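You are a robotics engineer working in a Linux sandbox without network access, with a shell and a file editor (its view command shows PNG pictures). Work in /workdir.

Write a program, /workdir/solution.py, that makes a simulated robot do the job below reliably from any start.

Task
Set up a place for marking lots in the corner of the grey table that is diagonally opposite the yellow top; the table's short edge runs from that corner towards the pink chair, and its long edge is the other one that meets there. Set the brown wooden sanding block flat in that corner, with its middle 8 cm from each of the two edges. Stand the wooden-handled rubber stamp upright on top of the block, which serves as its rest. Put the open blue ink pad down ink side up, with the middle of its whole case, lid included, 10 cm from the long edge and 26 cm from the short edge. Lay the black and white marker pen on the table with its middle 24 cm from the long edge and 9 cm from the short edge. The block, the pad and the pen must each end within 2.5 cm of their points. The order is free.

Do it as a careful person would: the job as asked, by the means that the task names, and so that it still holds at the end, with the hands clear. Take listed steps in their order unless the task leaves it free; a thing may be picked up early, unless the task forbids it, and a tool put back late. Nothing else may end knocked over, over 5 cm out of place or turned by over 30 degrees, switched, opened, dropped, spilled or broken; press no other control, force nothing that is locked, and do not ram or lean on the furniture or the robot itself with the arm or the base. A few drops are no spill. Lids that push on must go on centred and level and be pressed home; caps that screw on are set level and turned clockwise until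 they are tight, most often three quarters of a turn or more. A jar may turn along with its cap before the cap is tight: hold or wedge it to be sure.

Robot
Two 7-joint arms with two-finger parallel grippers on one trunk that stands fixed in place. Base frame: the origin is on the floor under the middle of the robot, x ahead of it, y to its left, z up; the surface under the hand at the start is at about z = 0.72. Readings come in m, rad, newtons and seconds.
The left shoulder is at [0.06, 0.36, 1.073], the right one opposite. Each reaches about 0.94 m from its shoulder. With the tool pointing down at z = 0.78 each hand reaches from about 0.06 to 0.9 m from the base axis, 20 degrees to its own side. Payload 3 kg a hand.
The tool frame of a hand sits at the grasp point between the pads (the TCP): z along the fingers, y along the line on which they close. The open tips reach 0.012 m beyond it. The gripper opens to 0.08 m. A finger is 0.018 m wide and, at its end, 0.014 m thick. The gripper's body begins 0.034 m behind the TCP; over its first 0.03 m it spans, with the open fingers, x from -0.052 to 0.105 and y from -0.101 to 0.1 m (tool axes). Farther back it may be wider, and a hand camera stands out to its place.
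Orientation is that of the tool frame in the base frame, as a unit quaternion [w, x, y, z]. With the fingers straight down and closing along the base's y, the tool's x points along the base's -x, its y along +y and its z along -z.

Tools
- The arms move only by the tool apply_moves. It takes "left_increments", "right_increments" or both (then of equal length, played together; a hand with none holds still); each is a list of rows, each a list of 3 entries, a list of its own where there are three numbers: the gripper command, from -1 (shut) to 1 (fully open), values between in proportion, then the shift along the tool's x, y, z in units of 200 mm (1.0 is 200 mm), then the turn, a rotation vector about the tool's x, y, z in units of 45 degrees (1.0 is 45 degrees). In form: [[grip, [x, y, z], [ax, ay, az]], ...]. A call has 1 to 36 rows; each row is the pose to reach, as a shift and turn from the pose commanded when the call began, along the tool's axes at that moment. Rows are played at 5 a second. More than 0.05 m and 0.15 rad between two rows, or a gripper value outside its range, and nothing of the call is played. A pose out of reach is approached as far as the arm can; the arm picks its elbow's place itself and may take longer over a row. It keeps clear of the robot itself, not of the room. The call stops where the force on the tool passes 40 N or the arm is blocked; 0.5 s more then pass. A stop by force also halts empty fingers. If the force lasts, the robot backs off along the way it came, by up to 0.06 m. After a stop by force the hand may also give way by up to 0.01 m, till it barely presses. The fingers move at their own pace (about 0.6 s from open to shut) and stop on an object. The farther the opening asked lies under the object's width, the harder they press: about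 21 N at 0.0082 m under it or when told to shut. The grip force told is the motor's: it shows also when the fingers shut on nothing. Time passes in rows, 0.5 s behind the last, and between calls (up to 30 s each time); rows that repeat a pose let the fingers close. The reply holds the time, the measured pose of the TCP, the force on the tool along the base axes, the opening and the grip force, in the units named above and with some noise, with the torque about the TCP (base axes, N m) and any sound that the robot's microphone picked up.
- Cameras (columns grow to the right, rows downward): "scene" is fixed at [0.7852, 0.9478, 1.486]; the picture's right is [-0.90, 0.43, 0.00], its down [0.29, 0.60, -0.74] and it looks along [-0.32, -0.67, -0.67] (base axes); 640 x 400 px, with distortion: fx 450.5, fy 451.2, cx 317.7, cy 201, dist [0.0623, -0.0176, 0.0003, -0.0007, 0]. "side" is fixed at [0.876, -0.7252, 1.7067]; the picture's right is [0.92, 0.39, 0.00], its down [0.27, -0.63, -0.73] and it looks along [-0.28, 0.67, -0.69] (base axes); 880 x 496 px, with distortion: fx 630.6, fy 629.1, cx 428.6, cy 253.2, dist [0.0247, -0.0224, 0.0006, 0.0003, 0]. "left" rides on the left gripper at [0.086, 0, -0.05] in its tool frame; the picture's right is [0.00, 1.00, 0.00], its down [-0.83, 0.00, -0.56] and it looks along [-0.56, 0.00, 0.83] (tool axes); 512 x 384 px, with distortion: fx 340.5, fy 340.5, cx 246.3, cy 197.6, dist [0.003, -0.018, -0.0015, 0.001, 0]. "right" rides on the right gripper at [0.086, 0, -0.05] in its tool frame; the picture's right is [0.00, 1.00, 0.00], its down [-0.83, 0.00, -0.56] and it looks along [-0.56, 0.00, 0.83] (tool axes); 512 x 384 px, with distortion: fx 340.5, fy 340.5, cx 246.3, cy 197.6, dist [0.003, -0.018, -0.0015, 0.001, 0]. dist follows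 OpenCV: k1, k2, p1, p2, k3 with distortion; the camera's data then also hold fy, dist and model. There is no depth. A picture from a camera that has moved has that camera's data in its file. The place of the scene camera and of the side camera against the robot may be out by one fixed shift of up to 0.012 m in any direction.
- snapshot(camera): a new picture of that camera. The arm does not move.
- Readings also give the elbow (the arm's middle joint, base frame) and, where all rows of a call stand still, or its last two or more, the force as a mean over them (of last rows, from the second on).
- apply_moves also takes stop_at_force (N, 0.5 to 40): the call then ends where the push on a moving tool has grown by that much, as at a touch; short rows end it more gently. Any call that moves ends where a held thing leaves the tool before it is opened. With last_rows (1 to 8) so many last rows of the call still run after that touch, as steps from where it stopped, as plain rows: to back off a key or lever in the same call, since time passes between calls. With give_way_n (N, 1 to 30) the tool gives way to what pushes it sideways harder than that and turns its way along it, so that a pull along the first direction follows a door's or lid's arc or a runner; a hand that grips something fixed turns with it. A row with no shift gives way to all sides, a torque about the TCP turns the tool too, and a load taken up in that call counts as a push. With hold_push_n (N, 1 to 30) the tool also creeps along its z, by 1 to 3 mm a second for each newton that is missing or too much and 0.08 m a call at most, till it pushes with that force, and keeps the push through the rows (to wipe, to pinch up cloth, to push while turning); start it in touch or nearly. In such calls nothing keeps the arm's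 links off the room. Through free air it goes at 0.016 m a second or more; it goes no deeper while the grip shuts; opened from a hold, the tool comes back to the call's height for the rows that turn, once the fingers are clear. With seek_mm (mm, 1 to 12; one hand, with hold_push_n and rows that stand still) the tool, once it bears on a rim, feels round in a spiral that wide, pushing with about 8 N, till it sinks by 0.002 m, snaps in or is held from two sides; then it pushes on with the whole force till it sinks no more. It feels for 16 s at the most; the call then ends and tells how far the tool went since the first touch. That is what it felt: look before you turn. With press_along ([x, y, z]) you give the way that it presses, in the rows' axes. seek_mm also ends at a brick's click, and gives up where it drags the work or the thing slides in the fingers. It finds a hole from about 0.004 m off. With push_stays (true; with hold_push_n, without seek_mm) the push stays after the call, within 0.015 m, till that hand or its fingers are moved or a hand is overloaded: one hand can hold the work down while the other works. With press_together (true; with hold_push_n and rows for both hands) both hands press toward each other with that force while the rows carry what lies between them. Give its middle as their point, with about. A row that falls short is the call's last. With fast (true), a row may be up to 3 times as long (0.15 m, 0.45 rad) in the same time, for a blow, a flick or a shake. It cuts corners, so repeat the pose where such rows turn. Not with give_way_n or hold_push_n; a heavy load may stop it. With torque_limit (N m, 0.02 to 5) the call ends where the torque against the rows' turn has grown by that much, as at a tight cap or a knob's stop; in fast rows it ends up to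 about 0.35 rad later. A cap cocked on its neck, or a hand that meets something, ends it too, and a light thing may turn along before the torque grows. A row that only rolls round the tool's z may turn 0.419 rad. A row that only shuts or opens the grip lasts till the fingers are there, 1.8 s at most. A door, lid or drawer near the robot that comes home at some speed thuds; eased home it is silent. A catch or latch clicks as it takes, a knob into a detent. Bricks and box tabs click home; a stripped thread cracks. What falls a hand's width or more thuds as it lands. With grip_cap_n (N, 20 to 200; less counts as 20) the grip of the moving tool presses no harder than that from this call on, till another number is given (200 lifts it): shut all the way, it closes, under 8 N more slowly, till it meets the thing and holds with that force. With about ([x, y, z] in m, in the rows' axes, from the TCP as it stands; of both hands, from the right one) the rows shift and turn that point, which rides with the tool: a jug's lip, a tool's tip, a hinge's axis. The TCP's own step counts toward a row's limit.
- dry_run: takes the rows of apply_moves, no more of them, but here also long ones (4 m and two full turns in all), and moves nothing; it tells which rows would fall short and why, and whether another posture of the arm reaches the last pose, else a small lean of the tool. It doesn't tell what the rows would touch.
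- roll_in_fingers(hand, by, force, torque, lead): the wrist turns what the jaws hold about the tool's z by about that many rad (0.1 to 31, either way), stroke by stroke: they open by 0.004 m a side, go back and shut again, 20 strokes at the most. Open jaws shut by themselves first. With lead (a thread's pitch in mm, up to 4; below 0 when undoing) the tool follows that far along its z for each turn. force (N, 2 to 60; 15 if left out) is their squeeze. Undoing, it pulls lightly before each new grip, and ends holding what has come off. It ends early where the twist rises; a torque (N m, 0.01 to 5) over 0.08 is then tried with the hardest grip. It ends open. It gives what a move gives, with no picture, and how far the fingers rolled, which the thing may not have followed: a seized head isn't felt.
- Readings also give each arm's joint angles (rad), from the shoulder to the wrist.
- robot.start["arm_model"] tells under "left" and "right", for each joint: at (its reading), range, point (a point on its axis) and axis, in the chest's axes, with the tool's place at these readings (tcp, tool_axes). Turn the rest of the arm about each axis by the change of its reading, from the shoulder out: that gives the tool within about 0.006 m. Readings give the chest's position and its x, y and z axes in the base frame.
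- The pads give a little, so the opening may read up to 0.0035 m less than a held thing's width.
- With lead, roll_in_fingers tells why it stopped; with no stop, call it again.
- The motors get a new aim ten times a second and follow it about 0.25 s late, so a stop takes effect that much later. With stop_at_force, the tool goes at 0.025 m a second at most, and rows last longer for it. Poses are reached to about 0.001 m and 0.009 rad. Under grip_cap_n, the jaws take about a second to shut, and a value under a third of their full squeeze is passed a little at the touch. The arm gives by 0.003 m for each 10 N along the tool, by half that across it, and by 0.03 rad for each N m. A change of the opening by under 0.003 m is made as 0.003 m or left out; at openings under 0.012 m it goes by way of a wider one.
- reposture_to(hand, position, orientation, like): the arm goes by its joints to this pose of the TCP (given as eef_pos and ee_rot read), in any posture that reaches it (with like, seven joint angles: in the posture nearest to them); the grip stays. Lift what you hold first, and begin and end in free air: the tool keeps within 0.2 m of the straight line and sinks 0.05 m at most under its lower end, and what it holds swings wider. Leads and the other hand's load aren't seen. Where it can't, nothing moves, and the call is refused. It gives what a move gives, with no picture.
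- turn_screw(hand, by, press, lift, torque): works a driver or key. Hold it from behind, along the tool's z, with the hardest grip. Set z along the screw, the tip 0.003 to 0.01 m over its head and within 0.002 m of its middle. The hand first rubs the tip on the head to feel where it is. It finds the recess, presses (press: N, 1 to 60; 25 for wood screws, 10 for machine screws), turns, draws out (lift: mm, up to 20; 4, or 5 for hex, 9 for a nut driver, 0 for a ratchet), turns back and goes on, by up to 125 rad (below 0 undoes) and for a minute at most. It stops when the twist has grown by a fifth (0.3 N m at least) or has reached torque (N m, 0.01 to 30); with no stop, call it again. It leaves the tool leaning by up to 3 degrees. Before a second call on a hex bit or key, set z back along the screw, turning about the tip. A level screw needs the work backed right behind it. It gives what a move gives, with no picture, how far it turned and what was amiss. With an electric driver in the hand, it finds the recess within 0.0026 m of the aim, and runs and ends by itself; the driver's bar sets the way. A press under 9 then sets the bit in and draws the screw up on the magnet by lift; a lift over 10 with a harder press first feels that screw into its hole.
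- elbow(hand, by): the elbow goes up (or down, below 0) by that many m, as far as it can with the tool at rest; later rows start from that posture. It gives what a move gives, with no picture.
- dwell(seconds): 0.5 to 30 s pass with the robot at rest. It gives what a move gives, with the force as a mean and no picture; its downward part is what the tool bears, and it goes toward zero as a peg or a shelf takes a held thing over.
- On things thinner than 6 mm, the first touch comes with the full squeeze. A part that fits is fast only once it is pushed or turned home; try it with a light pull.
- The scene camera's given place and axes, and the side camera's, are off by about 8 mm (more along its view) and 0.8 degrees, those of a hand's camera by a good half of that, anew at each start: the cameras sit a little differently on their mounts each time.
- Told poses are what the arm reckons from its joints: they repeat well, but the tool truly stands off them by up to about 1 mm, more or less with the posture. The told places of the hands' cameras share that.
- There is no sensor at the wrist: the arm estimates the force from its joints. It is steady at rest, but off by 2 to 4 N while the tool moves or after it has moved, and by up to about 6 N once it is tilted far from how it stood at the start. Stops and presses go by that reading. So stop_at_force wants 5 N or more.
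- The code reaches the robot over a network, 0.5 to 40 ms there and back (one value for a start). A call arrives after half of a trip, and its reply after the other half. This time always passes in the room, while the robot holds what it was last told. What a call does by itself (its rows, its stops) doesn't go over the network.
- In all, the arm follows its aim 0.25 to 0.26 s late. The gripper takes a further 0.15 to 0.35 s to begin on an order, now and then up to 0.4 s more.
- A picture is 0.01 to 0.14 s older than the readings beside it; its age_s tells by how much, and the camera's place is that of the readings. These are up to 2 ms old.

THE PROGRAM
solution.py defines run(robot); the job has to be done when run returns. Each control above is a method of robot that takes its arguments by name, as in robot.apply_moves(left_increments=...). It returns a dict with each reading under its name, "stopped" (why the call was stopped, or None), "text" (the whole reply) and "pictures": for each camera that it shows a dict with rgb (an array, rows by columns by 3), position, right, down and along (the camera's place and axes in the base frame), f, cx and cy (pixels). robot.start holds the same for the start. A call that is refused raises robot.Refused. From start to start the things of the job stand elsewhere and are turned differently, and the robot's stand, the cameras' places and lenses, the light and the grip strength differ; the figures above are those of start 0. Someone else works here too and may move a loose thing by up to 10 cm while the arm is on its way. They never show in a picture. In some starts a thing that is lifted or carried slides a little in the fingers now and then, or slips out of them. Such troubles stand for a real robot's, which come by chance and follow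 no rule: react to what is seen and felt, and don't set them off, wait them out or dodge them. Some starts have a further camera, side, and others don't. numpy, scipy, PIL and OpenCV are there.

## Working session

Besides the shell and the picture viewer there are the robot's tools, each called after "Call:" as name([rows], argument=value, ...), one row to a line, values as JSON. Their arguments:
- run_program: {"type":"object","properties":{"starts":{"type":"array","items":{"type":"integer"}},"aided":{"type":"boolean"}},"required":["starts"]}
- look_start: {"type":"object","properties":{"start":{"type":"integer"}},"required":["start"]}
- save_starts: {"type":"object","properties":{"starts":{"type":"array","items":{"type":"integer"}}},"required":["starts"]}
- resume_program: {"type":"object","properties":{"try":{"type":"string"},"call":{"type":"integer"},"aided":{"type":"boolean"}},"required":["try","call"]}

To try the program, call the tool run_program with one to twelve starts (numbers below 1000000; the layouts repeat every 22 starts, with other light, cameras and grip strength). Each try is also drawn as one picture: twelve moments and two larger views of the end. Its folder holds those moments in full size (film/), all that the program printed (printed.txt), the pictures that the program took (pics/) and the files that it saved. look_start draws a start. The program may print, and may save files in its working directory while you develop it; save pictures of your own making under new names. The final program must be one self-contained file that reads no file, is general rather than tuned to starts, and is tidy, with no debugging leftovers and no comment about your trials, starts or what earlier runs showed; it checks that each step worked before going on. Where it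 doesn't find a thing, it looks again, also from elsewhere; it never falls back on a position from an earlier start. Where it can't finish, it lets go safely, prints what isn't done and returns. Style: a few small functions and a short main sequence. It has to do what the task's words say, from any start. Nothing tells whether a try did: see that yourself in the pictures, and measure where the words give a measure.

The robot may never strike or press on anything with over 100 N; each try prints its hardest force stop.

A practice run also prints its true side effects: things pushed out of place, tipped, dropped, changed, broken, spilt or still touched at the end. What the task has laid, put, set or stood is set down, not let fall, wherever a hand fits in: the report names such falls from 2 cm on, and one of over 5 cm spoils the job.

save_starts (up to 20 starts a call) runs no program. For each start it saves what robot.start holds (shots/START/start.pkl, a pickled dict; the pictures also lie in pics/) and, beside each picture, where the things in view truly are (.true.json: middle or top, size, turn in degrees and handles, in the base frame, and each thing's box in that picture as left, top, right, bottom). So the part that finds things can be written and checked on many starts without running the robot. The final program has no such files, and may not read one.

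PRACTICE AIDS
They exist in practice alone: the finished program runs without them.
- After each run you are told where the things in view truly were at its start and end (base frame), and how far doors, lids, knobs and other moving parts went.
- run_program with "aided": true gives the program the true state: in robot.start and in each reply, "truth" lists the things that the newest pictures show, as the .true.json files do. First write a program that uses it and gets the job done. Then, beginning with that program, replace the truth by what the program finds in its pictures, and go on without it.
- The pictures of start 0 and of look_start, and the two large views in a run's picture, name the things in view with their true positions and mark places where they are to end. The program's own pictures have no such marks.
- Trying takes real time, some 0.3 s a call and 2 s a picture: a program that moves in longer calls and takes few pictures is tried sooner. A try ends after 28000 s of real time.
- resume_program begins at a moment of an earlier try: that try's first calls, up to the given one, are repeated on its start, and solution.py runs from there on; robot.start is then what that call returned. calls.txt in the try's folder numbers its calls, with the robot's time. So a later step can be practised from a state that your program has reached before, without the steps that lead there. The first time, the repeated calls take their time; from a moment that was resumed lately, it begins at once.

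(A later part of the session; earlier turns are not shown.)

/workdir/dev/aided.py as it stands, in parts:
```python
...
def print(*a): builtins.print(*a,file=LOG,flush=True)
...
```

```bash
cd /workdir && cat solution.py | sed -n 380,720p
```

```text
            self.move(*np.linspace(nearly, pose, 15), step=0.008, stop_at_force=7)
            if self.pose()[2] - pose[2] < 0.008:
                break
        return self.pose()[2] - pose[2]

    def swing(self, pose):
        bearing = self.bearing(pose)
        elbow_up = [-self.side * bearing, 0.3, 0, 1.8, 0, 1.0, self.side * (pose[3] - bearing)]
        return self.call(self.robot.reposture_to, hand=self.name, position=pose[:3].tolist(),
                         orientation=np.roll(attitude(pose).as_quat(), 1).tolist(), like=elbow_up)

    def rise(self):
        """Goes up clear of the table; where the other arm bars that, it first backs off to the robot's middle."""
        barred = self.pose()[2] < TRAVEL_Z - 0.01 and not self.move(at_height(self.pose(), TRAVEL_Z))
        if barred and self.side * self.pose()[1] < 0:
            middle = self.pose() * [1, 0, 1, 1, 1]
            self.move(middle, at_height(middle, TRAVEL_Z))
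        return self.pose()[2] > CLEAR_Z

    def travel(self, pose):
        """Rises and swings to a pose above the table, if need be by way of the middle."""
        return self.rise() and (self.swing(pose) or (self.swing(self.mirrored(LOOKOUTS[1])) and self.swing(pose)))

    def park(self):
        self.travel(self.mirrored(PARK))

    def set_fingers(self, opening):
        self.opening = opening
        self.call(self.robot.apply_moves, **self.rows([self.pose()] * 2))

    def shuts_on(self, width):
        self.set_fingers(0)
        return width / 2 - 0.001 < self.read("grip_width") < width + 0.009

    def snapshot(self):
        picture = self.robot.snapshot(camera=self.name)["pictures"][self.name]
        return View(picture, self.rotation().apply(FINGERTIP) + self.read("eef_pos"), self.read("grip_width"))

    def look_from(self, poses):
        self.set_fingers(0)
        views = [self.snapshot() for pose in poses if self.travel(pose)]
        self.park()
        if views and not self.calibration:
            self.calibration = calibrate(views)
        return [view.develop(*self.calibration) for view in views]


# ---------------------------------------------------------------- planning a move

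class Grip(namedtuple("Grip", "at turn tilt opening width cost")):
    """The TCP and the hand's yaw in the thing's frame, the hand's tilt, and the fingers' gap when open and shut."""

    def pose(self, arm, place):
        return arm.unwound([*placed(self.at, place), place[3] + self.turn, self.tilt])

    def hand(self):
        """Points on the underside of the open fingers and of the gripper's body, in the frame of the hand's pose."""
        finger = lattice([-0.009, self.opening / 2, 0.012], [0.009, self.opening / 2 + 0.015, 0.012], 0.01)
        body = lattice([-0.052, -0.1, -0.034], [0.105, 0.1, -0.034], 0.015)
        lean = attitude([0, 0, 0, 0, self.tilt])
        return lean.apply(np.vstack([finger, finger * [1, -1, 1]])), lean.apply(body)


TILTS = np.radians([0, -12, -20, 15, 30, 40])
TURNS = np.radians(np.arange(0, 360, 30))
PINCHES = {  # where the fingertips go, the width between them, and the openings to come down with
    "pen": ((0.005, 0, 0.002), 0.016, [0.036, 0.026]),
    "block": ((0, 0, 0.005), 0.062, [0.08]),
    "pad": ((0, -0.035, 0.005), 0.073, [0.08]),
}
TOUCHES = {  # where the shut fingers go to slide a thing: on the block's top, inside the pad's lid
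    "block": [(0.042, 0, 0.026), (-0.042, 0, 0.026)],
    "pad": [(0.033, 0.045, -0.002), (-0.033, 0.045, -0.002)],
}


def above_tips(tips, tilt):
    return np.add(tips, [0, 0, 0.012 * np.cos(tilt) + 0.009 * abs(np.sin(tilt))])


def grips(name):
    """The ways to take a thing; one off its middle costs more. The stamp is held under the bulge of its knob."""
    if name == "stamp":
        return [Grip(attitude([0, 0, 0, turn, tilt]).apply([0, 0, 0.016]) + [0, 0, 0.062], turn, tilt, 0.06, 0.025, 0)
                for tilt, turn in product(TILTS, TURNS)]
    tips, width, openings = PINCHES[name]
    return [Grip(above_tips(tips, tilt) + [x, 0, 0], turn, tilt, gap, width, 60 * abs(x) + 50 * (openings[0] - gap))
            for tilt, turn, x, gap in product(TILTS, [0, np.pi], np.linspace(-0.045, 0.045, 7), openings)]


def touches(name):
    return [Grip(above_tips(tips, tilt), turn, tilt, 0, 0, 0)
            for tips, tilt, turn in product(TOUCHES.get(name, []), TILTS, TURNS)]


class Relief:
    """How high the table is covered by clutter and by the things that stay where they are."""

    def __init__(self, table, things, clutter):
        heights = np.zeros(clutter.shape, np.float32)
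        for name, place in things.items():
            parts = [(0.062, 0.032, 0.02), (0.032, 0.032, 0.078)] if name == "stamp" else [SIZES[name]]
            for length, width, height in parts:
                under = cells(placed(box(length, width, step=CELL / 2), place))
                heights[under] = np.maximum(heights[under], place[2] + height - TABLE_Z)
        self.clutter, self.heights = clutter, cv2.dilate(heights, np.ones((3, 3)))
        rough = cv2.dilate(np.maximum(self.heights, 0.02 * np.float32(clutter)), np.ones((5, 5)))
        self.hazard = rough / 0.02 + 3 * ~table.area(0)
        # Room for a load that sags over low things, yet no more height than a thing may fall from.
        self.safe_z = TABLE_Z + np.interp(rough, [0, 0.016, 0.034, 0.2], [0.016, 0.04, 0.048, 0.214])

    def gap(self, points):
        return (points[:, 2] - TABLE_Z - self.heights[cells(points)]).min()

    def is_free(self, points):
        return self.gap(points) > -0.006

    def crowding(self, fingers, body):
        """The cost of having the hand at these points; high where it may meet something low."""
        if self.gap(fingers) < -0.015 or self.gap(body) < 0.006:
            return np.inf
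        under_fingers, under_body = self.clutter[cells(fingers)], self.clutter[cells(body)]
        grazing = under_body * (body[:, 2] < TABLE_Z + 0.042)
        meeting = 20 * (self.gap(fingers) < -0.003) + 200 * np.sqrt(grazing.mean())
        return meeting + 3 * under_fingers.mean() + under_body.mean()


Plan = namedtuple("Plan", "name arm grip pick put relief")


def pose_cost(arm, pose, hand, relief):
    if not arm.reaches(pose):
        return np.inf
    folded = max(0, 0.35 - arm.stretch(pose).min())
    crowding = relief.crowding(*(placed(part, pose) for part in hand))
    return crowding + 0.15 * abs(pose[3]) + 2 * abs(pose[4]) + 10 * folded


def plans_for(name, start, holds, goals, arms, relief, failed):
    """The best few ways to bring a thing by one of the holds from its place to one of the goals, each with its cost."""
    goals = [goal for goal in goals if relief.is_free(placed(footprint(name), goal))]
    options = []
    for grip, arm in product(holds, arms):
        pick, hand = grip.pose(arm, start), grip.hand()
        cost = grip.cost + pose_cost(arm, pick, hand, relief) + abs(pick[1] - arm.shoulder[1])
        cost += sum(3 * (distance(pose, start) < 0.1) + 2 * (np.abs(pose - pick).max() < 0.03) for pose in failed)
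        for put in [grip.pose(arm, goal) for goal in goals if cost < np.inf]:
            total = cost + pose_cost(arm, put, hand, relief) + 0.3 * abs(put[3] - pick[3])
            options.append((total, Plan(name, arm, grip, pick, put, relief)))
    return [option for option in sorted(options, key=lambda option: option[0])[:6] if option[0] < np.inf]


def cheapest_path(costs):
    """One cell of each layer of costs [layer, row, column], near the one before, from the middle to the middle."""
    path, totals = [np.array(costs.shape[1:]) // 2], np.full(costs.shape, np.inf)
    totals[0][tuple(path[0])] = 0
    for layer in range(1, len(costs)):
        totals[layer] = costs[layer] + minimum_filter(totals[layer - 1], (5, 3))
    for total in totals[-2::-1]:
        near = np.clip(path[-1] + lattice([-2, -1], [2, 1], 1).astype(int), 0, np.array(total.shape) - 1)
        path.append(near[total[tuple(near.T)].argmin()])
    return (np.arange(len(costs)), *np.transpose(path[::-1]))


def route(plan):
    """The hand's way with the thing: low, and round whatever the thing must not fall on."""
    name, _, grip, pick, put, relief = plan
    load = placed(footprint(name, step=0.016) - grip.at, [0, 0, 0, -grip.turn])
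    dx, dy = (put - pick)[:2] / (distance(put, pick) + 1e-9)
    detours = lattice([-18, -5], [18, 5], 1).reshape(37, 11, 2)  # steps to the side, and steps of yaw
    straight = np.vstack([pick, polyline([pick, put], 0.02, 0.08)])
    poses = straight[:, None, None] + detours @ [[-0.012 * dy, 0.012 * dx, 0, 0, 0], [0, 0, 0, 0.15, 0]]
    swept = placed(np.vstack([load, grip.hand()[1]]), poses.reshape(-1, 5)).reshape(*poses.shape[:3], -1, 3)
    under = cells(swept)
    poses[..., 2] += (relief.safe_z[under] - swept[..., 2]).max(-1)
    lifts = poses[..., 2] - TABLE_Z - grip.at[2]
    risks = np.sqrt(relief.hazard[under][..., :len(load)].mean(-1)) + 100 * np.maximum(lifts - 0.049, 0)
    way = poses[cheapest_path(risks + 5 * lifts + 0.002 * np.abs(detours).sum(-1))]
    z = np.max([way[:, 2], np.r_[way[1:, 2], put[2] + 0.016], np.r_[pick[2] + 0.016, way[:-1, 2]]], axis=0)
    way[:, 2] = np.minimum(np.maximum.accumulate(z), np.maximum.accumulate(z[::-1])[::-1])
    return way


# ---------------------------------------------------------------- the job

EASY, COVERED, SLIDE = 15, 30, 40  # costs of plans
ASIDE = {"pen": 25, "block": 25, "pad": 25, "stamp": 32}


class Job:
    def __init__(self, robot):
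        self.arms = [Arm(robot, "left", 1), Arm(robot, "right", -1)]
        self.table, self.things, self.clutter = None, {}, None
        self.failed, self.slipped = [], set()

    def survey(self):
        """Finds the table, the things and the clutter; looks from other places too if one is missing or grips fail."""
        cameras = [[], []]
        for lookouts in (LOOKOUTS, OTHER_LOOKOUTS):
            for arm, views in zip(self.arms, cameras):
                views += arm.look_from([arm.mirrored(pose) for pose in lookouts])
            views = sum(cameras, [])
            self.table = self.table or (views and find_table(views))
            if not (views and self.table):
                continue
            self.things = find_things(cameras, self.table)
            block = self.things.get("block")
            if block is not None and distance(self.things.get("stamp", block), block) < 0.1:
                self.find_stamp_on(block)
            self.clutter = find_clutter(views, self.table, self.things)
            if len(self.things) == len(SIZES) and len(self.failed) < 2:
                return

    def find_stamp_on(self, block):
        """Looks at a slant from two sides, so that an upright stamp's knob stands out from the block."""
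        views, yaws = [], []
        for turn, arm in product(np.radians([90, -90, 60, -120, 120, -60, 30, -150, 150, -30]), self.arms):
            yaw = block[3] + turn
            pose = arm.unwound([*placed([-0.14, 0, 0], [*block[:2], TRAVEL_Z, yaw]), yaw, -0.2])
            wanted = len(views) < 2 and all(abs(wrap(yaw - other)) > 1.3 for other in yaws)
            if wanted and arm.reaches(pose, least=0.3):
                views += arm.look_from([pose])
                yaws.append(yaw)
        if views:
            place, score = search(views, [KNOB], distance(GRID, block) < 0.05, SIZES["block"][2])
            if score > LEAST_SCORE["knob"]:
                self.things["stamp"] = np.r_[place[:3], block[3]]

    def goals(self, name):
        if name != "stamp":
            return [self.table.place(*POINTS[name], turn) for turn in QUARTERS]
        if not self.in_place("block"):
            return []
        return [self.things["block"] + [0, 0, SIZES["block"][2], turn] for turn in (0, np.pi)]

    def spare_places(self, name, relief):
        """A roomy place that both hands reach, away from the goals; none if the thing is there already."""
        free = relief.hazard == 0
        for point in POINTS.values():
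            free &= distance(GRID, self.table.place(*point)) > 0.07
        room = cv2.distanceTransform(np.uint8(free), cv2.DIST_L2, 3) * CELL * (np.abs(GRID[..., 1]) < ACROSS - 0.04)
        spot = GRID.reshape(-1, 3)[np.argmax(np.minimum(room, 0.1) - 0.1 * distance(GRID, self.table.corner))]
        return [np.r_[spot, turn] for turn in QUARTERS if distance(spot, self.things[name]) > 0.03]

    def nearer_places(self, name, relief):
        """A free place next to the thing's own, toward the nearer shoulder."""
        places = self.things[name] + np.pad(0.07 * ROUND, ((0, 0), (0, 2)))
        reach = np.min([distance(places, arm.shoulder) for arm in self.arms], axis=0)
        return [places[np.argmin(relief.hazard[cells(placed(footprint(name), places))].mean(1) + 3 * reach)]]

    def in_place(self, name):
        return (name in self.things and name not in self.slipped
                and any(np.linalg.norm((self.things[name] - goal)[:3]) < TOLERANCE for goal in self.goals(name)))

    def undone(self):
        return [name for name in SIZES if not self.in_place(name)]

    def plans(self):
        """First the easy moves to a goal, thing by thing; then awkward ones, and those that set aside or slide."""
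        options = []
        for name in [name for name in self.undone() if name in self.things]:
            start, others = self.things[name], {key: place for key, place in self.things.items() if key != name}
            relief = Relief(self.table, others, self.clutter)
            on_top = name in self.slipped or relief.is_free(placed(footprint(name, -0.01), start))
            for holds, goals, extra in ((grips(name), self.goals(name), 0),
                                        (grips(name), self.spare_places(name, relief), ASIDE[name]),
                                        (touches(name), self.nearer_places(name, relief), SLIDE)):
                for cost, plan in plans_for(name, start, holds, goals, self.arms, relief, self.failed):
                    options.append((max(cost + extra + (0 if on_top else COVERED), EASY), plan))
        return [plan for _, plan in sorted(options, key=lambda option: option[0])]

    def move_one(self):
        """Carries out the best plan that its arm can follow; False if there is none."""
        for plan in self.plans():
            arm, way = plan.arm, [plan.pick, *route(plan), plan.put, at_height(plan.put, TRAVEL_Z)]
            possible = arm.travel(at_height(plan.pick, TRAVEL_Z)) and arm.can_follow(*way)
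            if possible:
                self.carry_out(plan)
            arm.park()
            if possible:
                return True
        return False

    def carry_out(self, plan):
        name, arm, grip, pick, put, _ = plan
        arm.set_fingers(grip.opening)
        if not self.take(name, arm, grip):
            self.failed.append(pick)
        elif grip.width:
            self.carry(plan._replace(pick=grip.pose(arm, self.things[name])))
        else:
            arm.move(at_height(put, arm.pose()[2]), step=0.006, hold_push_n=5)
        arm.set_fingers(grip.opening)

    def take(self, name, arm, grip):
        """Comes down in stages, making sure at each that the thing is still there, and grips it."""
        for height, leeway in ((0.075, 0.008), (SIZES[name][2] - grip.at[2] + 0.022, 0.016), (0, 0.016)):
            view = arm.snapshot().develop(*arm.calibration)
            place, score = refine([view], OUTLINES[name], self.things[name], unseen=0.4, pull=3)
            if score < LEAST_CLOSE_SCORE[name] or distance(place, self.things[name]) > 0.014:
                return False
            self.things[name] = place
            if arm.lower(grip.pose(arm, place) + [0, 0, height, 0, 0]) > leeway:
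                return False
        return arm.shuts_on(grip.width)

    def carry(self, plan):
        """Brings the held thing to its goal and lowers it till it stands; where the way is barred, lowers it there."""
        name, arm, grip, pick, put, _ = plan
        shallow = np.array([0, 0, arm.pose()[2] - pick[2], 0, 0])
        way, put = route(plan) + shallow, put + shallow
        arrived = arm.move(way[0], step=0.012) and arm.move(*way[1:])
        if not arm.shuts_on(grip.width):
            self.slipped.add(name)
            return
        self.slipped.discard(name)
        for depth in (0.006, 0.04):
            if arm.lower(at_height(put if arrived else arm.pose(), put[2] - depth)) > 0.002:
                break


def run(robot):
    job = Job(robot)
    for arm in job.arms:
        arm.park()
    job.survey()
    for _ in range(MAX_ROUNDS):
        if not job.undone() or not job.move_one():
            break
        job.survey()
    for name in job.undone():
        print(f"Not done: the {name}", "is not in its place." if name in job.things else "was not found.")
    if not job.undone():
        print("Done: all four things are in their places.")
```

```bash
cd /workdir && ls runs/034_start112 && cut -c1-220 runs/034_start112/calls.txt | sed -n 1,90p; for d in runs/034_* runs/035_*; do echo "$d $(wc -l < $d/calls.txt) $(tail -n 2 $d/printed.txt | tr '\n' ' ')"; done
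```

```text
calls.txt
film
film.png
pics
printed.txt
solution.py
1 1.6 s reposture_to
2 4.2 s reposture_to
3 5.6 s apply_moves
4 7.0 s reposture_to
5 7.1 s snapshot
6 8.4 s reposture_to
7 8.4 s snapshot
8 10.3 s reposture_to
9 10.3 s snapshot
10 13.2 s reposture_to
11 15.6 s apply_moves
12 17.2 s reposture_to
13 17.2 s snapshot
14 18.4 s reposture_to
15 18.4 s snapshot
16 20.2 s reposture_to
17 20.2 s snapshot
18 23.1 s reposture_to
19 28.6 s reposture_to
20 28.6 s dry_run
21 30.0 s apply_moves
22 30.1 s snapshot
23 39.6 s apply_moves
24 39.6 s snapshot
25 44.6 s apply_moves
26 44.6 s snapshot
27 45.6 s apply_moves
28 48.1 s apply_moves
29 51.0 s reposture_to
30 51.9 s apply_moves
31 54.2 s reposture_to
32 54.2 s snapshot
33 56.2 s reposture_to
34 56.2 s snapshot
35 58.0 s reposture_to
36 58.1 s snapshot
37 61.1 s reposture_to
38 62.2 s apply_moves
39 63.7 s reposture_to
40 63.7 s snapshot
41 64.9 s reposture_to
42 64.9 s snapshot
43 66.8 s reposture_to
44 66.8 s snapshot
45 69.6 s reposture_to
46 74.7 s reposture_to
47 74.7 s dry_run
48 75.9 s apply_moves
49 75.9 s snapshot
50 85.4 s apply_moves
51 85.4 s snapshot
52 90.4 s apply_moves
53 90.4 s snapshot
54 94.5 s apply_moves
55 95.9 s apply_moves
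56 97.1 s apply_moves
57 101.0 s apply_moves
58 101.9 s apply_moves
59 104.9 s apply_moves
60 105.8 s apply_moves
61 108.6 s apply_moves
62 111.4 s reposture_to
63 113.1 s apply_moves
64 114.5 s reposture_to
65 114.6 s snapshot
66 115.8 s reposture_to
67 115.8 s snapshot
68 117.6 s reposture_to
69 117.6 s snapshot
70 120.7 s reposture_to
71 121.8 s apply_moves
72 123.3 s reposture_to
73 123.4 s snapshot
74 124.5 s reposture_to
75 124.6 s snapshot
76 126.4 s reposture_to
77 126.4 s snapshot
78 129.3 s reposture_to
79 134.2 s reposture_to
80 134.2 s dry_run
81 136.4 s apply_moves
82 136.4 s snapshot
83 145.8 s apply_moves
84 145.8 s snapshot
85 150.5 s apply_moves
86 150.5 s snapshot
87 154.9 s apply_moves
88 156.4 s apply_moves
89 157.6 s apply_moves
90 163.8 s apply_moves
runs/034_start111 160 Done: all four things are in their places. 
runs/034_start112 186 Done: all four things are in their places. 
runs/034_start113 186 Done: all four things are in their places. 
runs/034_start114 160 Done: all four things are in their places. 
runs/034_start115 159 Done: all four things are in their places. 
runs/034_start116 160 Done: all four things are in their places. 
runs/034_start117 191 Done: all four things are in their places. 
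runs/034_start118 250 Done: all four things are in their places. 
runs/034_start119 169 Done: all four things are in their places. 
runs/034_start120 192 Done: all four things are in their places. 
runs/034_start121 216 Done: all four things are in their places. 
runs/035_start122 235 Done: all four things are in their places. 
runs/035_start123 167 Done: all four things are in their places. 
runs/035_start124 160 Done: all four things are in their places. 
runs/035_start125 192 Done: all four things are in their places. 
runs/035_start126 159 Done: all four things are in their places. 
runs/035_start127 268 Done: all four things are in their places. 
runs/035_start128 186 Done: all four things are in their places. 
runs/035_start130 217 Done: all four things are in their places. 
runs/035_start131 220 Done: all four things are in their places. 
runs/035_start132 159 Done: all four things are in their places. 
runs/035_start327 223 Done: all four things are in their places. 
```

```bash
cd /workdir && cat > tmp/rounds.py <<'E'
import glob
for d in sorted(glob.glob('runs/034_*')+glob.glob('runs/035_*')):
    L=[l.split() for l in open(d+'/calls.txt')]
    L=[(int(l[0]),float(l[1]),l[3]) for l in L if len(l)>3 and l[0].isdigit()]
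    print(d)
    i=0
    while i<len(L):
        if L[i][2]=='dry_run':
            j=i+1; s=[]
            while j<len(L) and L[j][2] not in('reposture_to','dry_run'):
                s.append('S' if L[j][2]=='snapshot' else '%.1f'%(L[j][1]-L[j-1][1])); j+=1
            if s:
                k=max([n for n,x in enumerate(s) if x=='S'],default=-1)
                after=len(s)-k-1
                flag='' if (s.count('S')==3 and after>=8) else '   <<<'
                print('   ',L[i][0],' '.join(s),flag)
            i=j
        else: i+=1
E
python3 tmp/rounds.py
```

```text
runs/034_start111
    21 0.9 S 9.5 S 5.2 S 4.8 1.3 1.2 1.9 0.9 3.4 0.9 2.7 
    54 2.1 S 9.4 S 4.6 S 4.5 1.5 1.3 4.7 4.7 0.9 3.1 1.4 2.7 
    88 0.9 S 9.4 S 5.2 S 3.9 1.5 1.1 2.1 0.9 3.2 0.9 2.8 
    121 1.7 S 8.2 S 3.8 S 5.2 1.6 1.3 5.1 0.9 3.6 1.0 2.3 
runs/034_start112
    20 1.4 S 9.5 S 5.0 S 1.0 2.5    <<<
    47 1.2 S 9.5 S 5.0 S 4.1 1.4 1.2 3.9 0.9 3.0 0.9 2.8 
    80 2.2 S 9.4 S 4.7 S 4.4 1.5 1.2 6.2 6.1 0.9 3.3 1.5 2.7 
    114 1.7 S 9.3 S 5.3 S 3.9 1.4 1.2 2.7 0.9 3.5 0.9 2.7 
    147 0.9 S 8.2 S 3.9 S 5.3 1.4 1.1 4.7 1.0 3.1 0.9 2.1 
runs/034_start113
    20 1.3 S 9.5 S 5.1 S 1.0 2.5    <<<
    47 1.4 S 9.5 S 5.1 S 4.0 1.5 1.3 4.2 0.9 3.1 0.9 2.8 
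    80 1.0 S 9.4 S 4.7 S 4.4 1.7 1.4 5.1 4.9 1.0 2.9 1.4 2.7 
    114 1.7 S 9.3 S 5.2 S 3.9 2.0 1.2 1.7 0.9 3.3 1.4 2.7 
    147 1.5 S 8.2 S 3.9 S 5.3 1.4 1.2 4.9 1.0 3.1 1.4 2.2 
runs/034_start114
    21 0.9 S 9.6 S 5.0 S 4.1 1.3 1.2 3.6 1.0 3.1 1.1 2.7 
    54 1.4 S 9.3 S 4.6 S 4.5 1.4 1.3 4.3 4.3 0.9 3.3 0.9 2.7 
    88 1.6 S 9.3 S 5.2 S 3.9 1.6 1.2 1.9 0.9 3.1 1.5 2.7 
    121 1.5 S 8.2 S 3.9 S 5.2 1.6 1.2 4.5 0.9 3.5 1.3 2.1 
runs/034_start115
    20 1.4 S 9.5 S 5.0 S 4.0 0.9 1.2 2.3 0.9 3.3 1.5 2.7 
    53 0.9 S 9.3 S 4.7 S 4.3 1.5 1.3 6.3 6.2 0.9 3.0 0.9 2.7 
    87 0.9 S 9.4 S 5.2 S 3.9 1.6 1.1 1.7 1.0 3.3 1.4 2.7 
    120 1.4 S 8.2 S 3.9 S 5.2 1.4 1.2 6.2 0.9 3.1 1.0 2.1 
runs/034_start116
    20 0.9 S 9.5 S 5.0 S 4.1 1.4 1.2 4.6 1.0 3.1 1.0 2.7 
    53 2.5 S 9.3 S 4.6 S 4.4 1.5 1.3 5.1 4.9 1.0 3.2 1.3 2.7 
    87 1.7 S 9.3 S 5.2 S 3.9 1.5 1.2 3.0 0.9 1.8 1.6 1.4 2.8 
    121 1.5 S 8.2 S 4.0 S 5.2 1.4 1.2 5.9 0.9 3.1 0.9 2.1 
runs/034_start117
    20 1.4 S 9.5 S 5.1 S 4.0 1.0 1.1 1.9 0.9 3.3 1.5 2.7 
    53 2.2 S 9.4 S 4.6 S 4.5 1.8 1.3 6.6 1.0 1.0 0.9 1.0 2.5 
    87 1.5 S 9.3 S 5.3 S 4.0 1.6 1.7 2.5 0.9 1.4 2.5    <<<
    119 1.4 S 9.3 S 5.3 S 3.9 1.4 1.7 4.5 0.9 3.2 1.5 2.7 
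    152 0.9 S 8.2 S 3.9 S 5.3 1.4 1.2 5.9 0.9 3.3 1.4 2.1 
runs/034_start118
    20 0.9 S 9.5 S 5.0 S 4.0 1.4 1.1 1.2 0.9 1.4 2.6    <<<
    52 1.4 S 9.5 S 5.0 S 4.1 0.9 1.2 2.5 0.9 3.5 0.9 2.7 
    85 1.0 S 9.3 S 4.7 S 4.4 1.6 1.3 4.7 4.8 0.9 3.3 1.1 2.7 
    119 1.5 S 9.4 S 5.2 S 1.0 2.6    <<<
    146 1.6 S 9.3 S 5.3 S 3.9 1.8 1.2 1.7 0.9 1.5 2.5    <<<
    178 1.6 S 9.3 S 5.2 S 3.9 1.5 1.1 2.3 1.0 3.3 1.4 2.7 
    211 2.2 S 8.2 S 3.9 S 5.2 1.4 1.1 5.0 0.9 3.3 0.9 2.1 
runs/034_start119
    22 1.0 S 9.4 S 4.6 S 4.4 1.5 1.2 5.0 4.7 0.9 3.2 1.1 2.7 
    56 1.4 S 9.4 S 5.2 S 3.8 1.6 1.2 2.1 0.9 3.2 1.4 2.7 
    89 2.2 S 8.2 S 3.9 S 5.2 1.9 1.2 5.3 0.9 3.2 0.9 2.1 
    130 0.9 S 9.5 S 5.0 S 4.1 1.4 1.2 2.7 0.9 3.3 0.9 2.7 
runs/034_start120
    20 1.0 S 9.5 S 5.0 S 4.1 1.4 1.2 2.5 1.0 3.1 1.1 2.7 
    53 1.8 S 9.3 S 4.7 S 4.4 1.4 1.2 6.6 6.5 1.0 0.9 0.9 1.0 2.5 
    88 2.3 S 9.4 S 5.3 S 3.9 1.5 1.2 1.5 1.5 1.5 2.5    <<<
    120 2.2 S 9.4 S 5.3 S 3.9 1.6 1.1 1.8 0.9 3.4 1.0 2.7 
    153 1.0 S 8.3 S 3.9 S 5.3 1.9 1.2 6.0 0.9 3.2 1.3 2.1 
runs/034_start121
    20 1.4 S 9.5 S 1.0 2.1    <<<
    45 0.9 S 9.5 S 5.0 S 4.1 1.3 1.6 6.4 0.9 4.3 1.3 2.8 
    78 1.6 S 9.2 S 4.8 S 4.4 1.7 1.3 5.4 5.1 0.9 3.0 1.3 2.8 
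    112 2.5 S 9.3 S 5.2 S 3.9 1.6 1.2 1.6 1.0 0.9 2.5    <<<
    144 1.0 S 9.3 S 5.3 S 3.9 1.3 1.1 0.9 1.0 3.4 1.1 2.7 
    177 1.4 S 8.3 S 3.9 S 5.2 0.9 1.2 4.7 0.9 3.4 1.0 2.1 
runs/035_start122
    21 2.2 S 9.2 S 4.8 S 4.4 1.7 1.3 6.1 5.9 0.9 3.0 1.3 2.7 
    55 1.4 S 9.3 S 5.2 S 1.0 2.5    <<<
    82 2.3 S 9.3 S 5.2 S 3.9 1.6 1.1 1.5 0.9 3.3 1.4 2.7 
    115 1.3 S 8.1 S 3.9 S 5.2 1.5 1.2 5.1 0.9 3.3 0.9 2.1 
    156 1.4 S 9.5 S 5.0 S 4.0 0.9 1.2 1.8 0.9 1.3 2.5    <<<
    196 1.4 S 9.5 S 5.0 S 4.1 1.3 1.1 1.3 0.9 3.2 1.3 2.7 
runs/035_start123
    20 2.2 S 9.4 S 4.7 S 4.3 1.8 1.3 6.3 6.1 0.9 3.2 1.4 2.7 
    54 2.2 S 9.3 S 5.2 S 3.9 1.5 1.1 1.9 0.9 3.3 0.9 2.7 
    87 1.4 S 8.2 S 3.9 S 5.2 1.5 1.1 5.0 0.9 3.2 1.4 2.1 
    128 1.4 S 9.5 S 4.9 S 4.1 0.9 1.2 2.9 0.9 3.2 0.9 2.7 
runs/035_start124
    20 0.9 S 9.6 S 5.0 S 4.1 1.4 1.5 3.5 1.0 3.4 0.9 2.7 
    53 1.7 S 9.2 S 4.8 S 4.3 1.6 1.3 6.0 5.9 0.9 1.0 1.0 1.0 2.5 
    88 1.7 S 9.4 S 5.2 S 3.9 1.4 1.1 2.0 0.9 3.5 1.4 2.7 
    121 2.5 S 8.2 S 3.9 S 5.2 1.4 1.2 7.1 0.9 3.8 1.0 2.3 
runs/035_start125
    20 1.3 S 9.5 S 5.0 S 4.0 1.0 1.1 1.3 0.9 1.4 2.5    <<<
    52 1.6 S 9.5 S 5.0 S 4.1 1.5 1.1 0.9 0.9 3.4 1.5 2.7 
    85 1.8 S 9.4 S 4.6 S 4.5 1.8 1.4 4.9 4.7 1.0 3.1 1.0 2.7 
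    119 1.5 S 9.3 S 5.2 S 3.9 1.4 1.2 3.7 1.0 1.6 1.3 0.9 2.5 
    153 1.4 S 8.2 S 3.9 S 5.2 1.4 1.2 4.9 0.9 2.8 1.0 2.1 
runs/035_start126
    20 0.9 S 9.5 S 5.0 S 4.0 1.4 1.1 2.1 0.9 3.4 1.5 2.7 
    53 1.5 S 9.2 S 4.7 S 4.4 1.6 1.4 5.9 5.9 1.0 3.2 1.0 2.7 
    87 0.9 S 9.4 S 5.2 S 3.9 1.4 1.2 2.3 0.9 3.1 1.5 2.7 
    120 1.4 S 8.3 S 3.9 S 5.3 1.4 1.2 5.9 0.9 3.4 0.9 2.2 
runs/035_start127
    21 1.0 S 9.3 S 4.8 S 4.4 1.6 1.3 5.1 5.2 0.9 3.4 0.9 2.7 
    55 1.4 S 9.4 S 5.2 S 1.0 2.5    <<<
    82 1.6 S 9.3 S 5.2 S 3.8 1.6 1.2 1.3 0.9 1.4 2.6    <<<
    114 1.7 S 9.3 S 5.2 S 3.9 1.6 1.1 1.5 1.0 3.5 1.1 2.8 
    147 1.4 S 8.2 S 3.9 S 5.2 1.5 1.2 5.5 0.9 3.2 0.9 2.1 
    188 1.4 S 9.5 S 5.0 S 4.1 1.3 1.2 1.6 0.9 1.0 2.7    <<<
    228 1.5 S 9.4 S 5.0 S 4.1 0.9 1.2 1.7 0.9 1.7 1.4 1.4 2.7 
runs/035_start128
    20 0.9 S 9.6 S 5.0 S 4.1 1.7 1.7 5.6 0.9 3.2 1.3 2.8 
    53 1.5 S 9.3 S 4.7 S 4.4 1.9 1.3 4.6 4.6 0.9 4.1 1.5 3.5 
    87 1.7 S 9.4 S 5.2 S 1.0 2.6    <<<
    114 1.0 S 10.1 S 5.2 S 3.9 1.6 1.1 2.0 0.9 3.1 1.2 2.7 
    147 1.4 S 8.3 S 3.9 S 5.2 1.5 1.2 4.7 0.9 3.5 0.9 2.1 
runs/035_start130
    20 2.2 S 9.5 S 5.0 S 1.0 2.5    <<<
    47 0.9 S 9.5 S 5.0 S 4.1 0.9 1.2 4.7 0.9 3.2 0.9 2.7 
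    80 0.9 S 9.3 S 4.8 S 4.3 1.5 1.3 4.0 0.9 0.9 2.5    <<<
    112 2.5 S 9.4 S 4.6 S 4.5 1.7 1.7 5.7 0.9 3.2 1.3 2.7 
    145 1.4 S 9.3 S 5.2 S 3.8 1.4 1.3 4.3 0.9 3.0 1.4 2.7 
    178 2.1 S 8.2 S 3.9 S 5.2 1.5 1.2 5.7 0.9 3.4 1.0 2.1 
runs/035_start131
    21 1.5 S 9.5 S 5.1 S 4.1 1.4 1.2 1.3 0.9 3.3 1.5 2.7 
    54 1.4 S 9.3 S 4.8 S 1.0 2.4    <<<
    81 1.6 S 9.4 S 4.8 S 4.5 1.8 1.3 2.6 0.9 1.0 2.3    <<<
    113 1.7 S 9.4 S 4.7 S 2.5 1.8 1.6 1.7 4.4 4.3 1.0 3.2 1.5 2.5 
    148 1.5 S 9.3 S 5.2 S 4.0 1.8 1.3 2.9 1.0 3.7 1.1 2.7 
    181 0.9 S 8.2 S 4.0 S 5.2 1.5 1.2 5.2 0.9 3.3 0.9 2.2 
runs/035_start132
    20 1.4 S 9.5 S 5.0 S 4.1 1.5 1.1 2.0 0.9 3.2 1.4 2.7 
    53 1.4 S 9.3 S 4.7 S 4.5 1.5 1.3 4.3 4.3 0.9 3.3 1.4 2.9 
    87 0.9 S 9.4 S 5.2 S 3.9 1.5 1.6 2.5 0.9 3.2 1.4 2.8 
    120 1.4 S 8.2 S 4.0 S 5.2 1.0 1.2 6.3 1.0 3.3 1.0 2.1 
runs/035_start327
    20 0.9 S 9.6 S 5.0 S 4.1 1.5 1.1 2.0 0.9 3.1 1.0 2.7 
    53 1.8 S 9.4 S 5.3 S 3.9 1.5 1.2 1.7 1.0 3.0 1.6 2.7 
    86 1.0 S 9.4 S 4.7 S 4.4 1.6 1.2 4.4 0.9 3.1 1.0 2.7 
    119 2.2 S 9.3 S 4.8 S 4.3 1.9 1.2 7.7 1.0 3.2 0.9 2.8 
    152 1.5 S 8.1 S 4.0 S 5.1 0.9 1.2 3.7 0.9 1.6 2.3    <<<
    184 1.4 S 8.1 S 4.1 S 5.1 1.4 1.7 4.1 1.0 3.1 1.5 2.1 
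```

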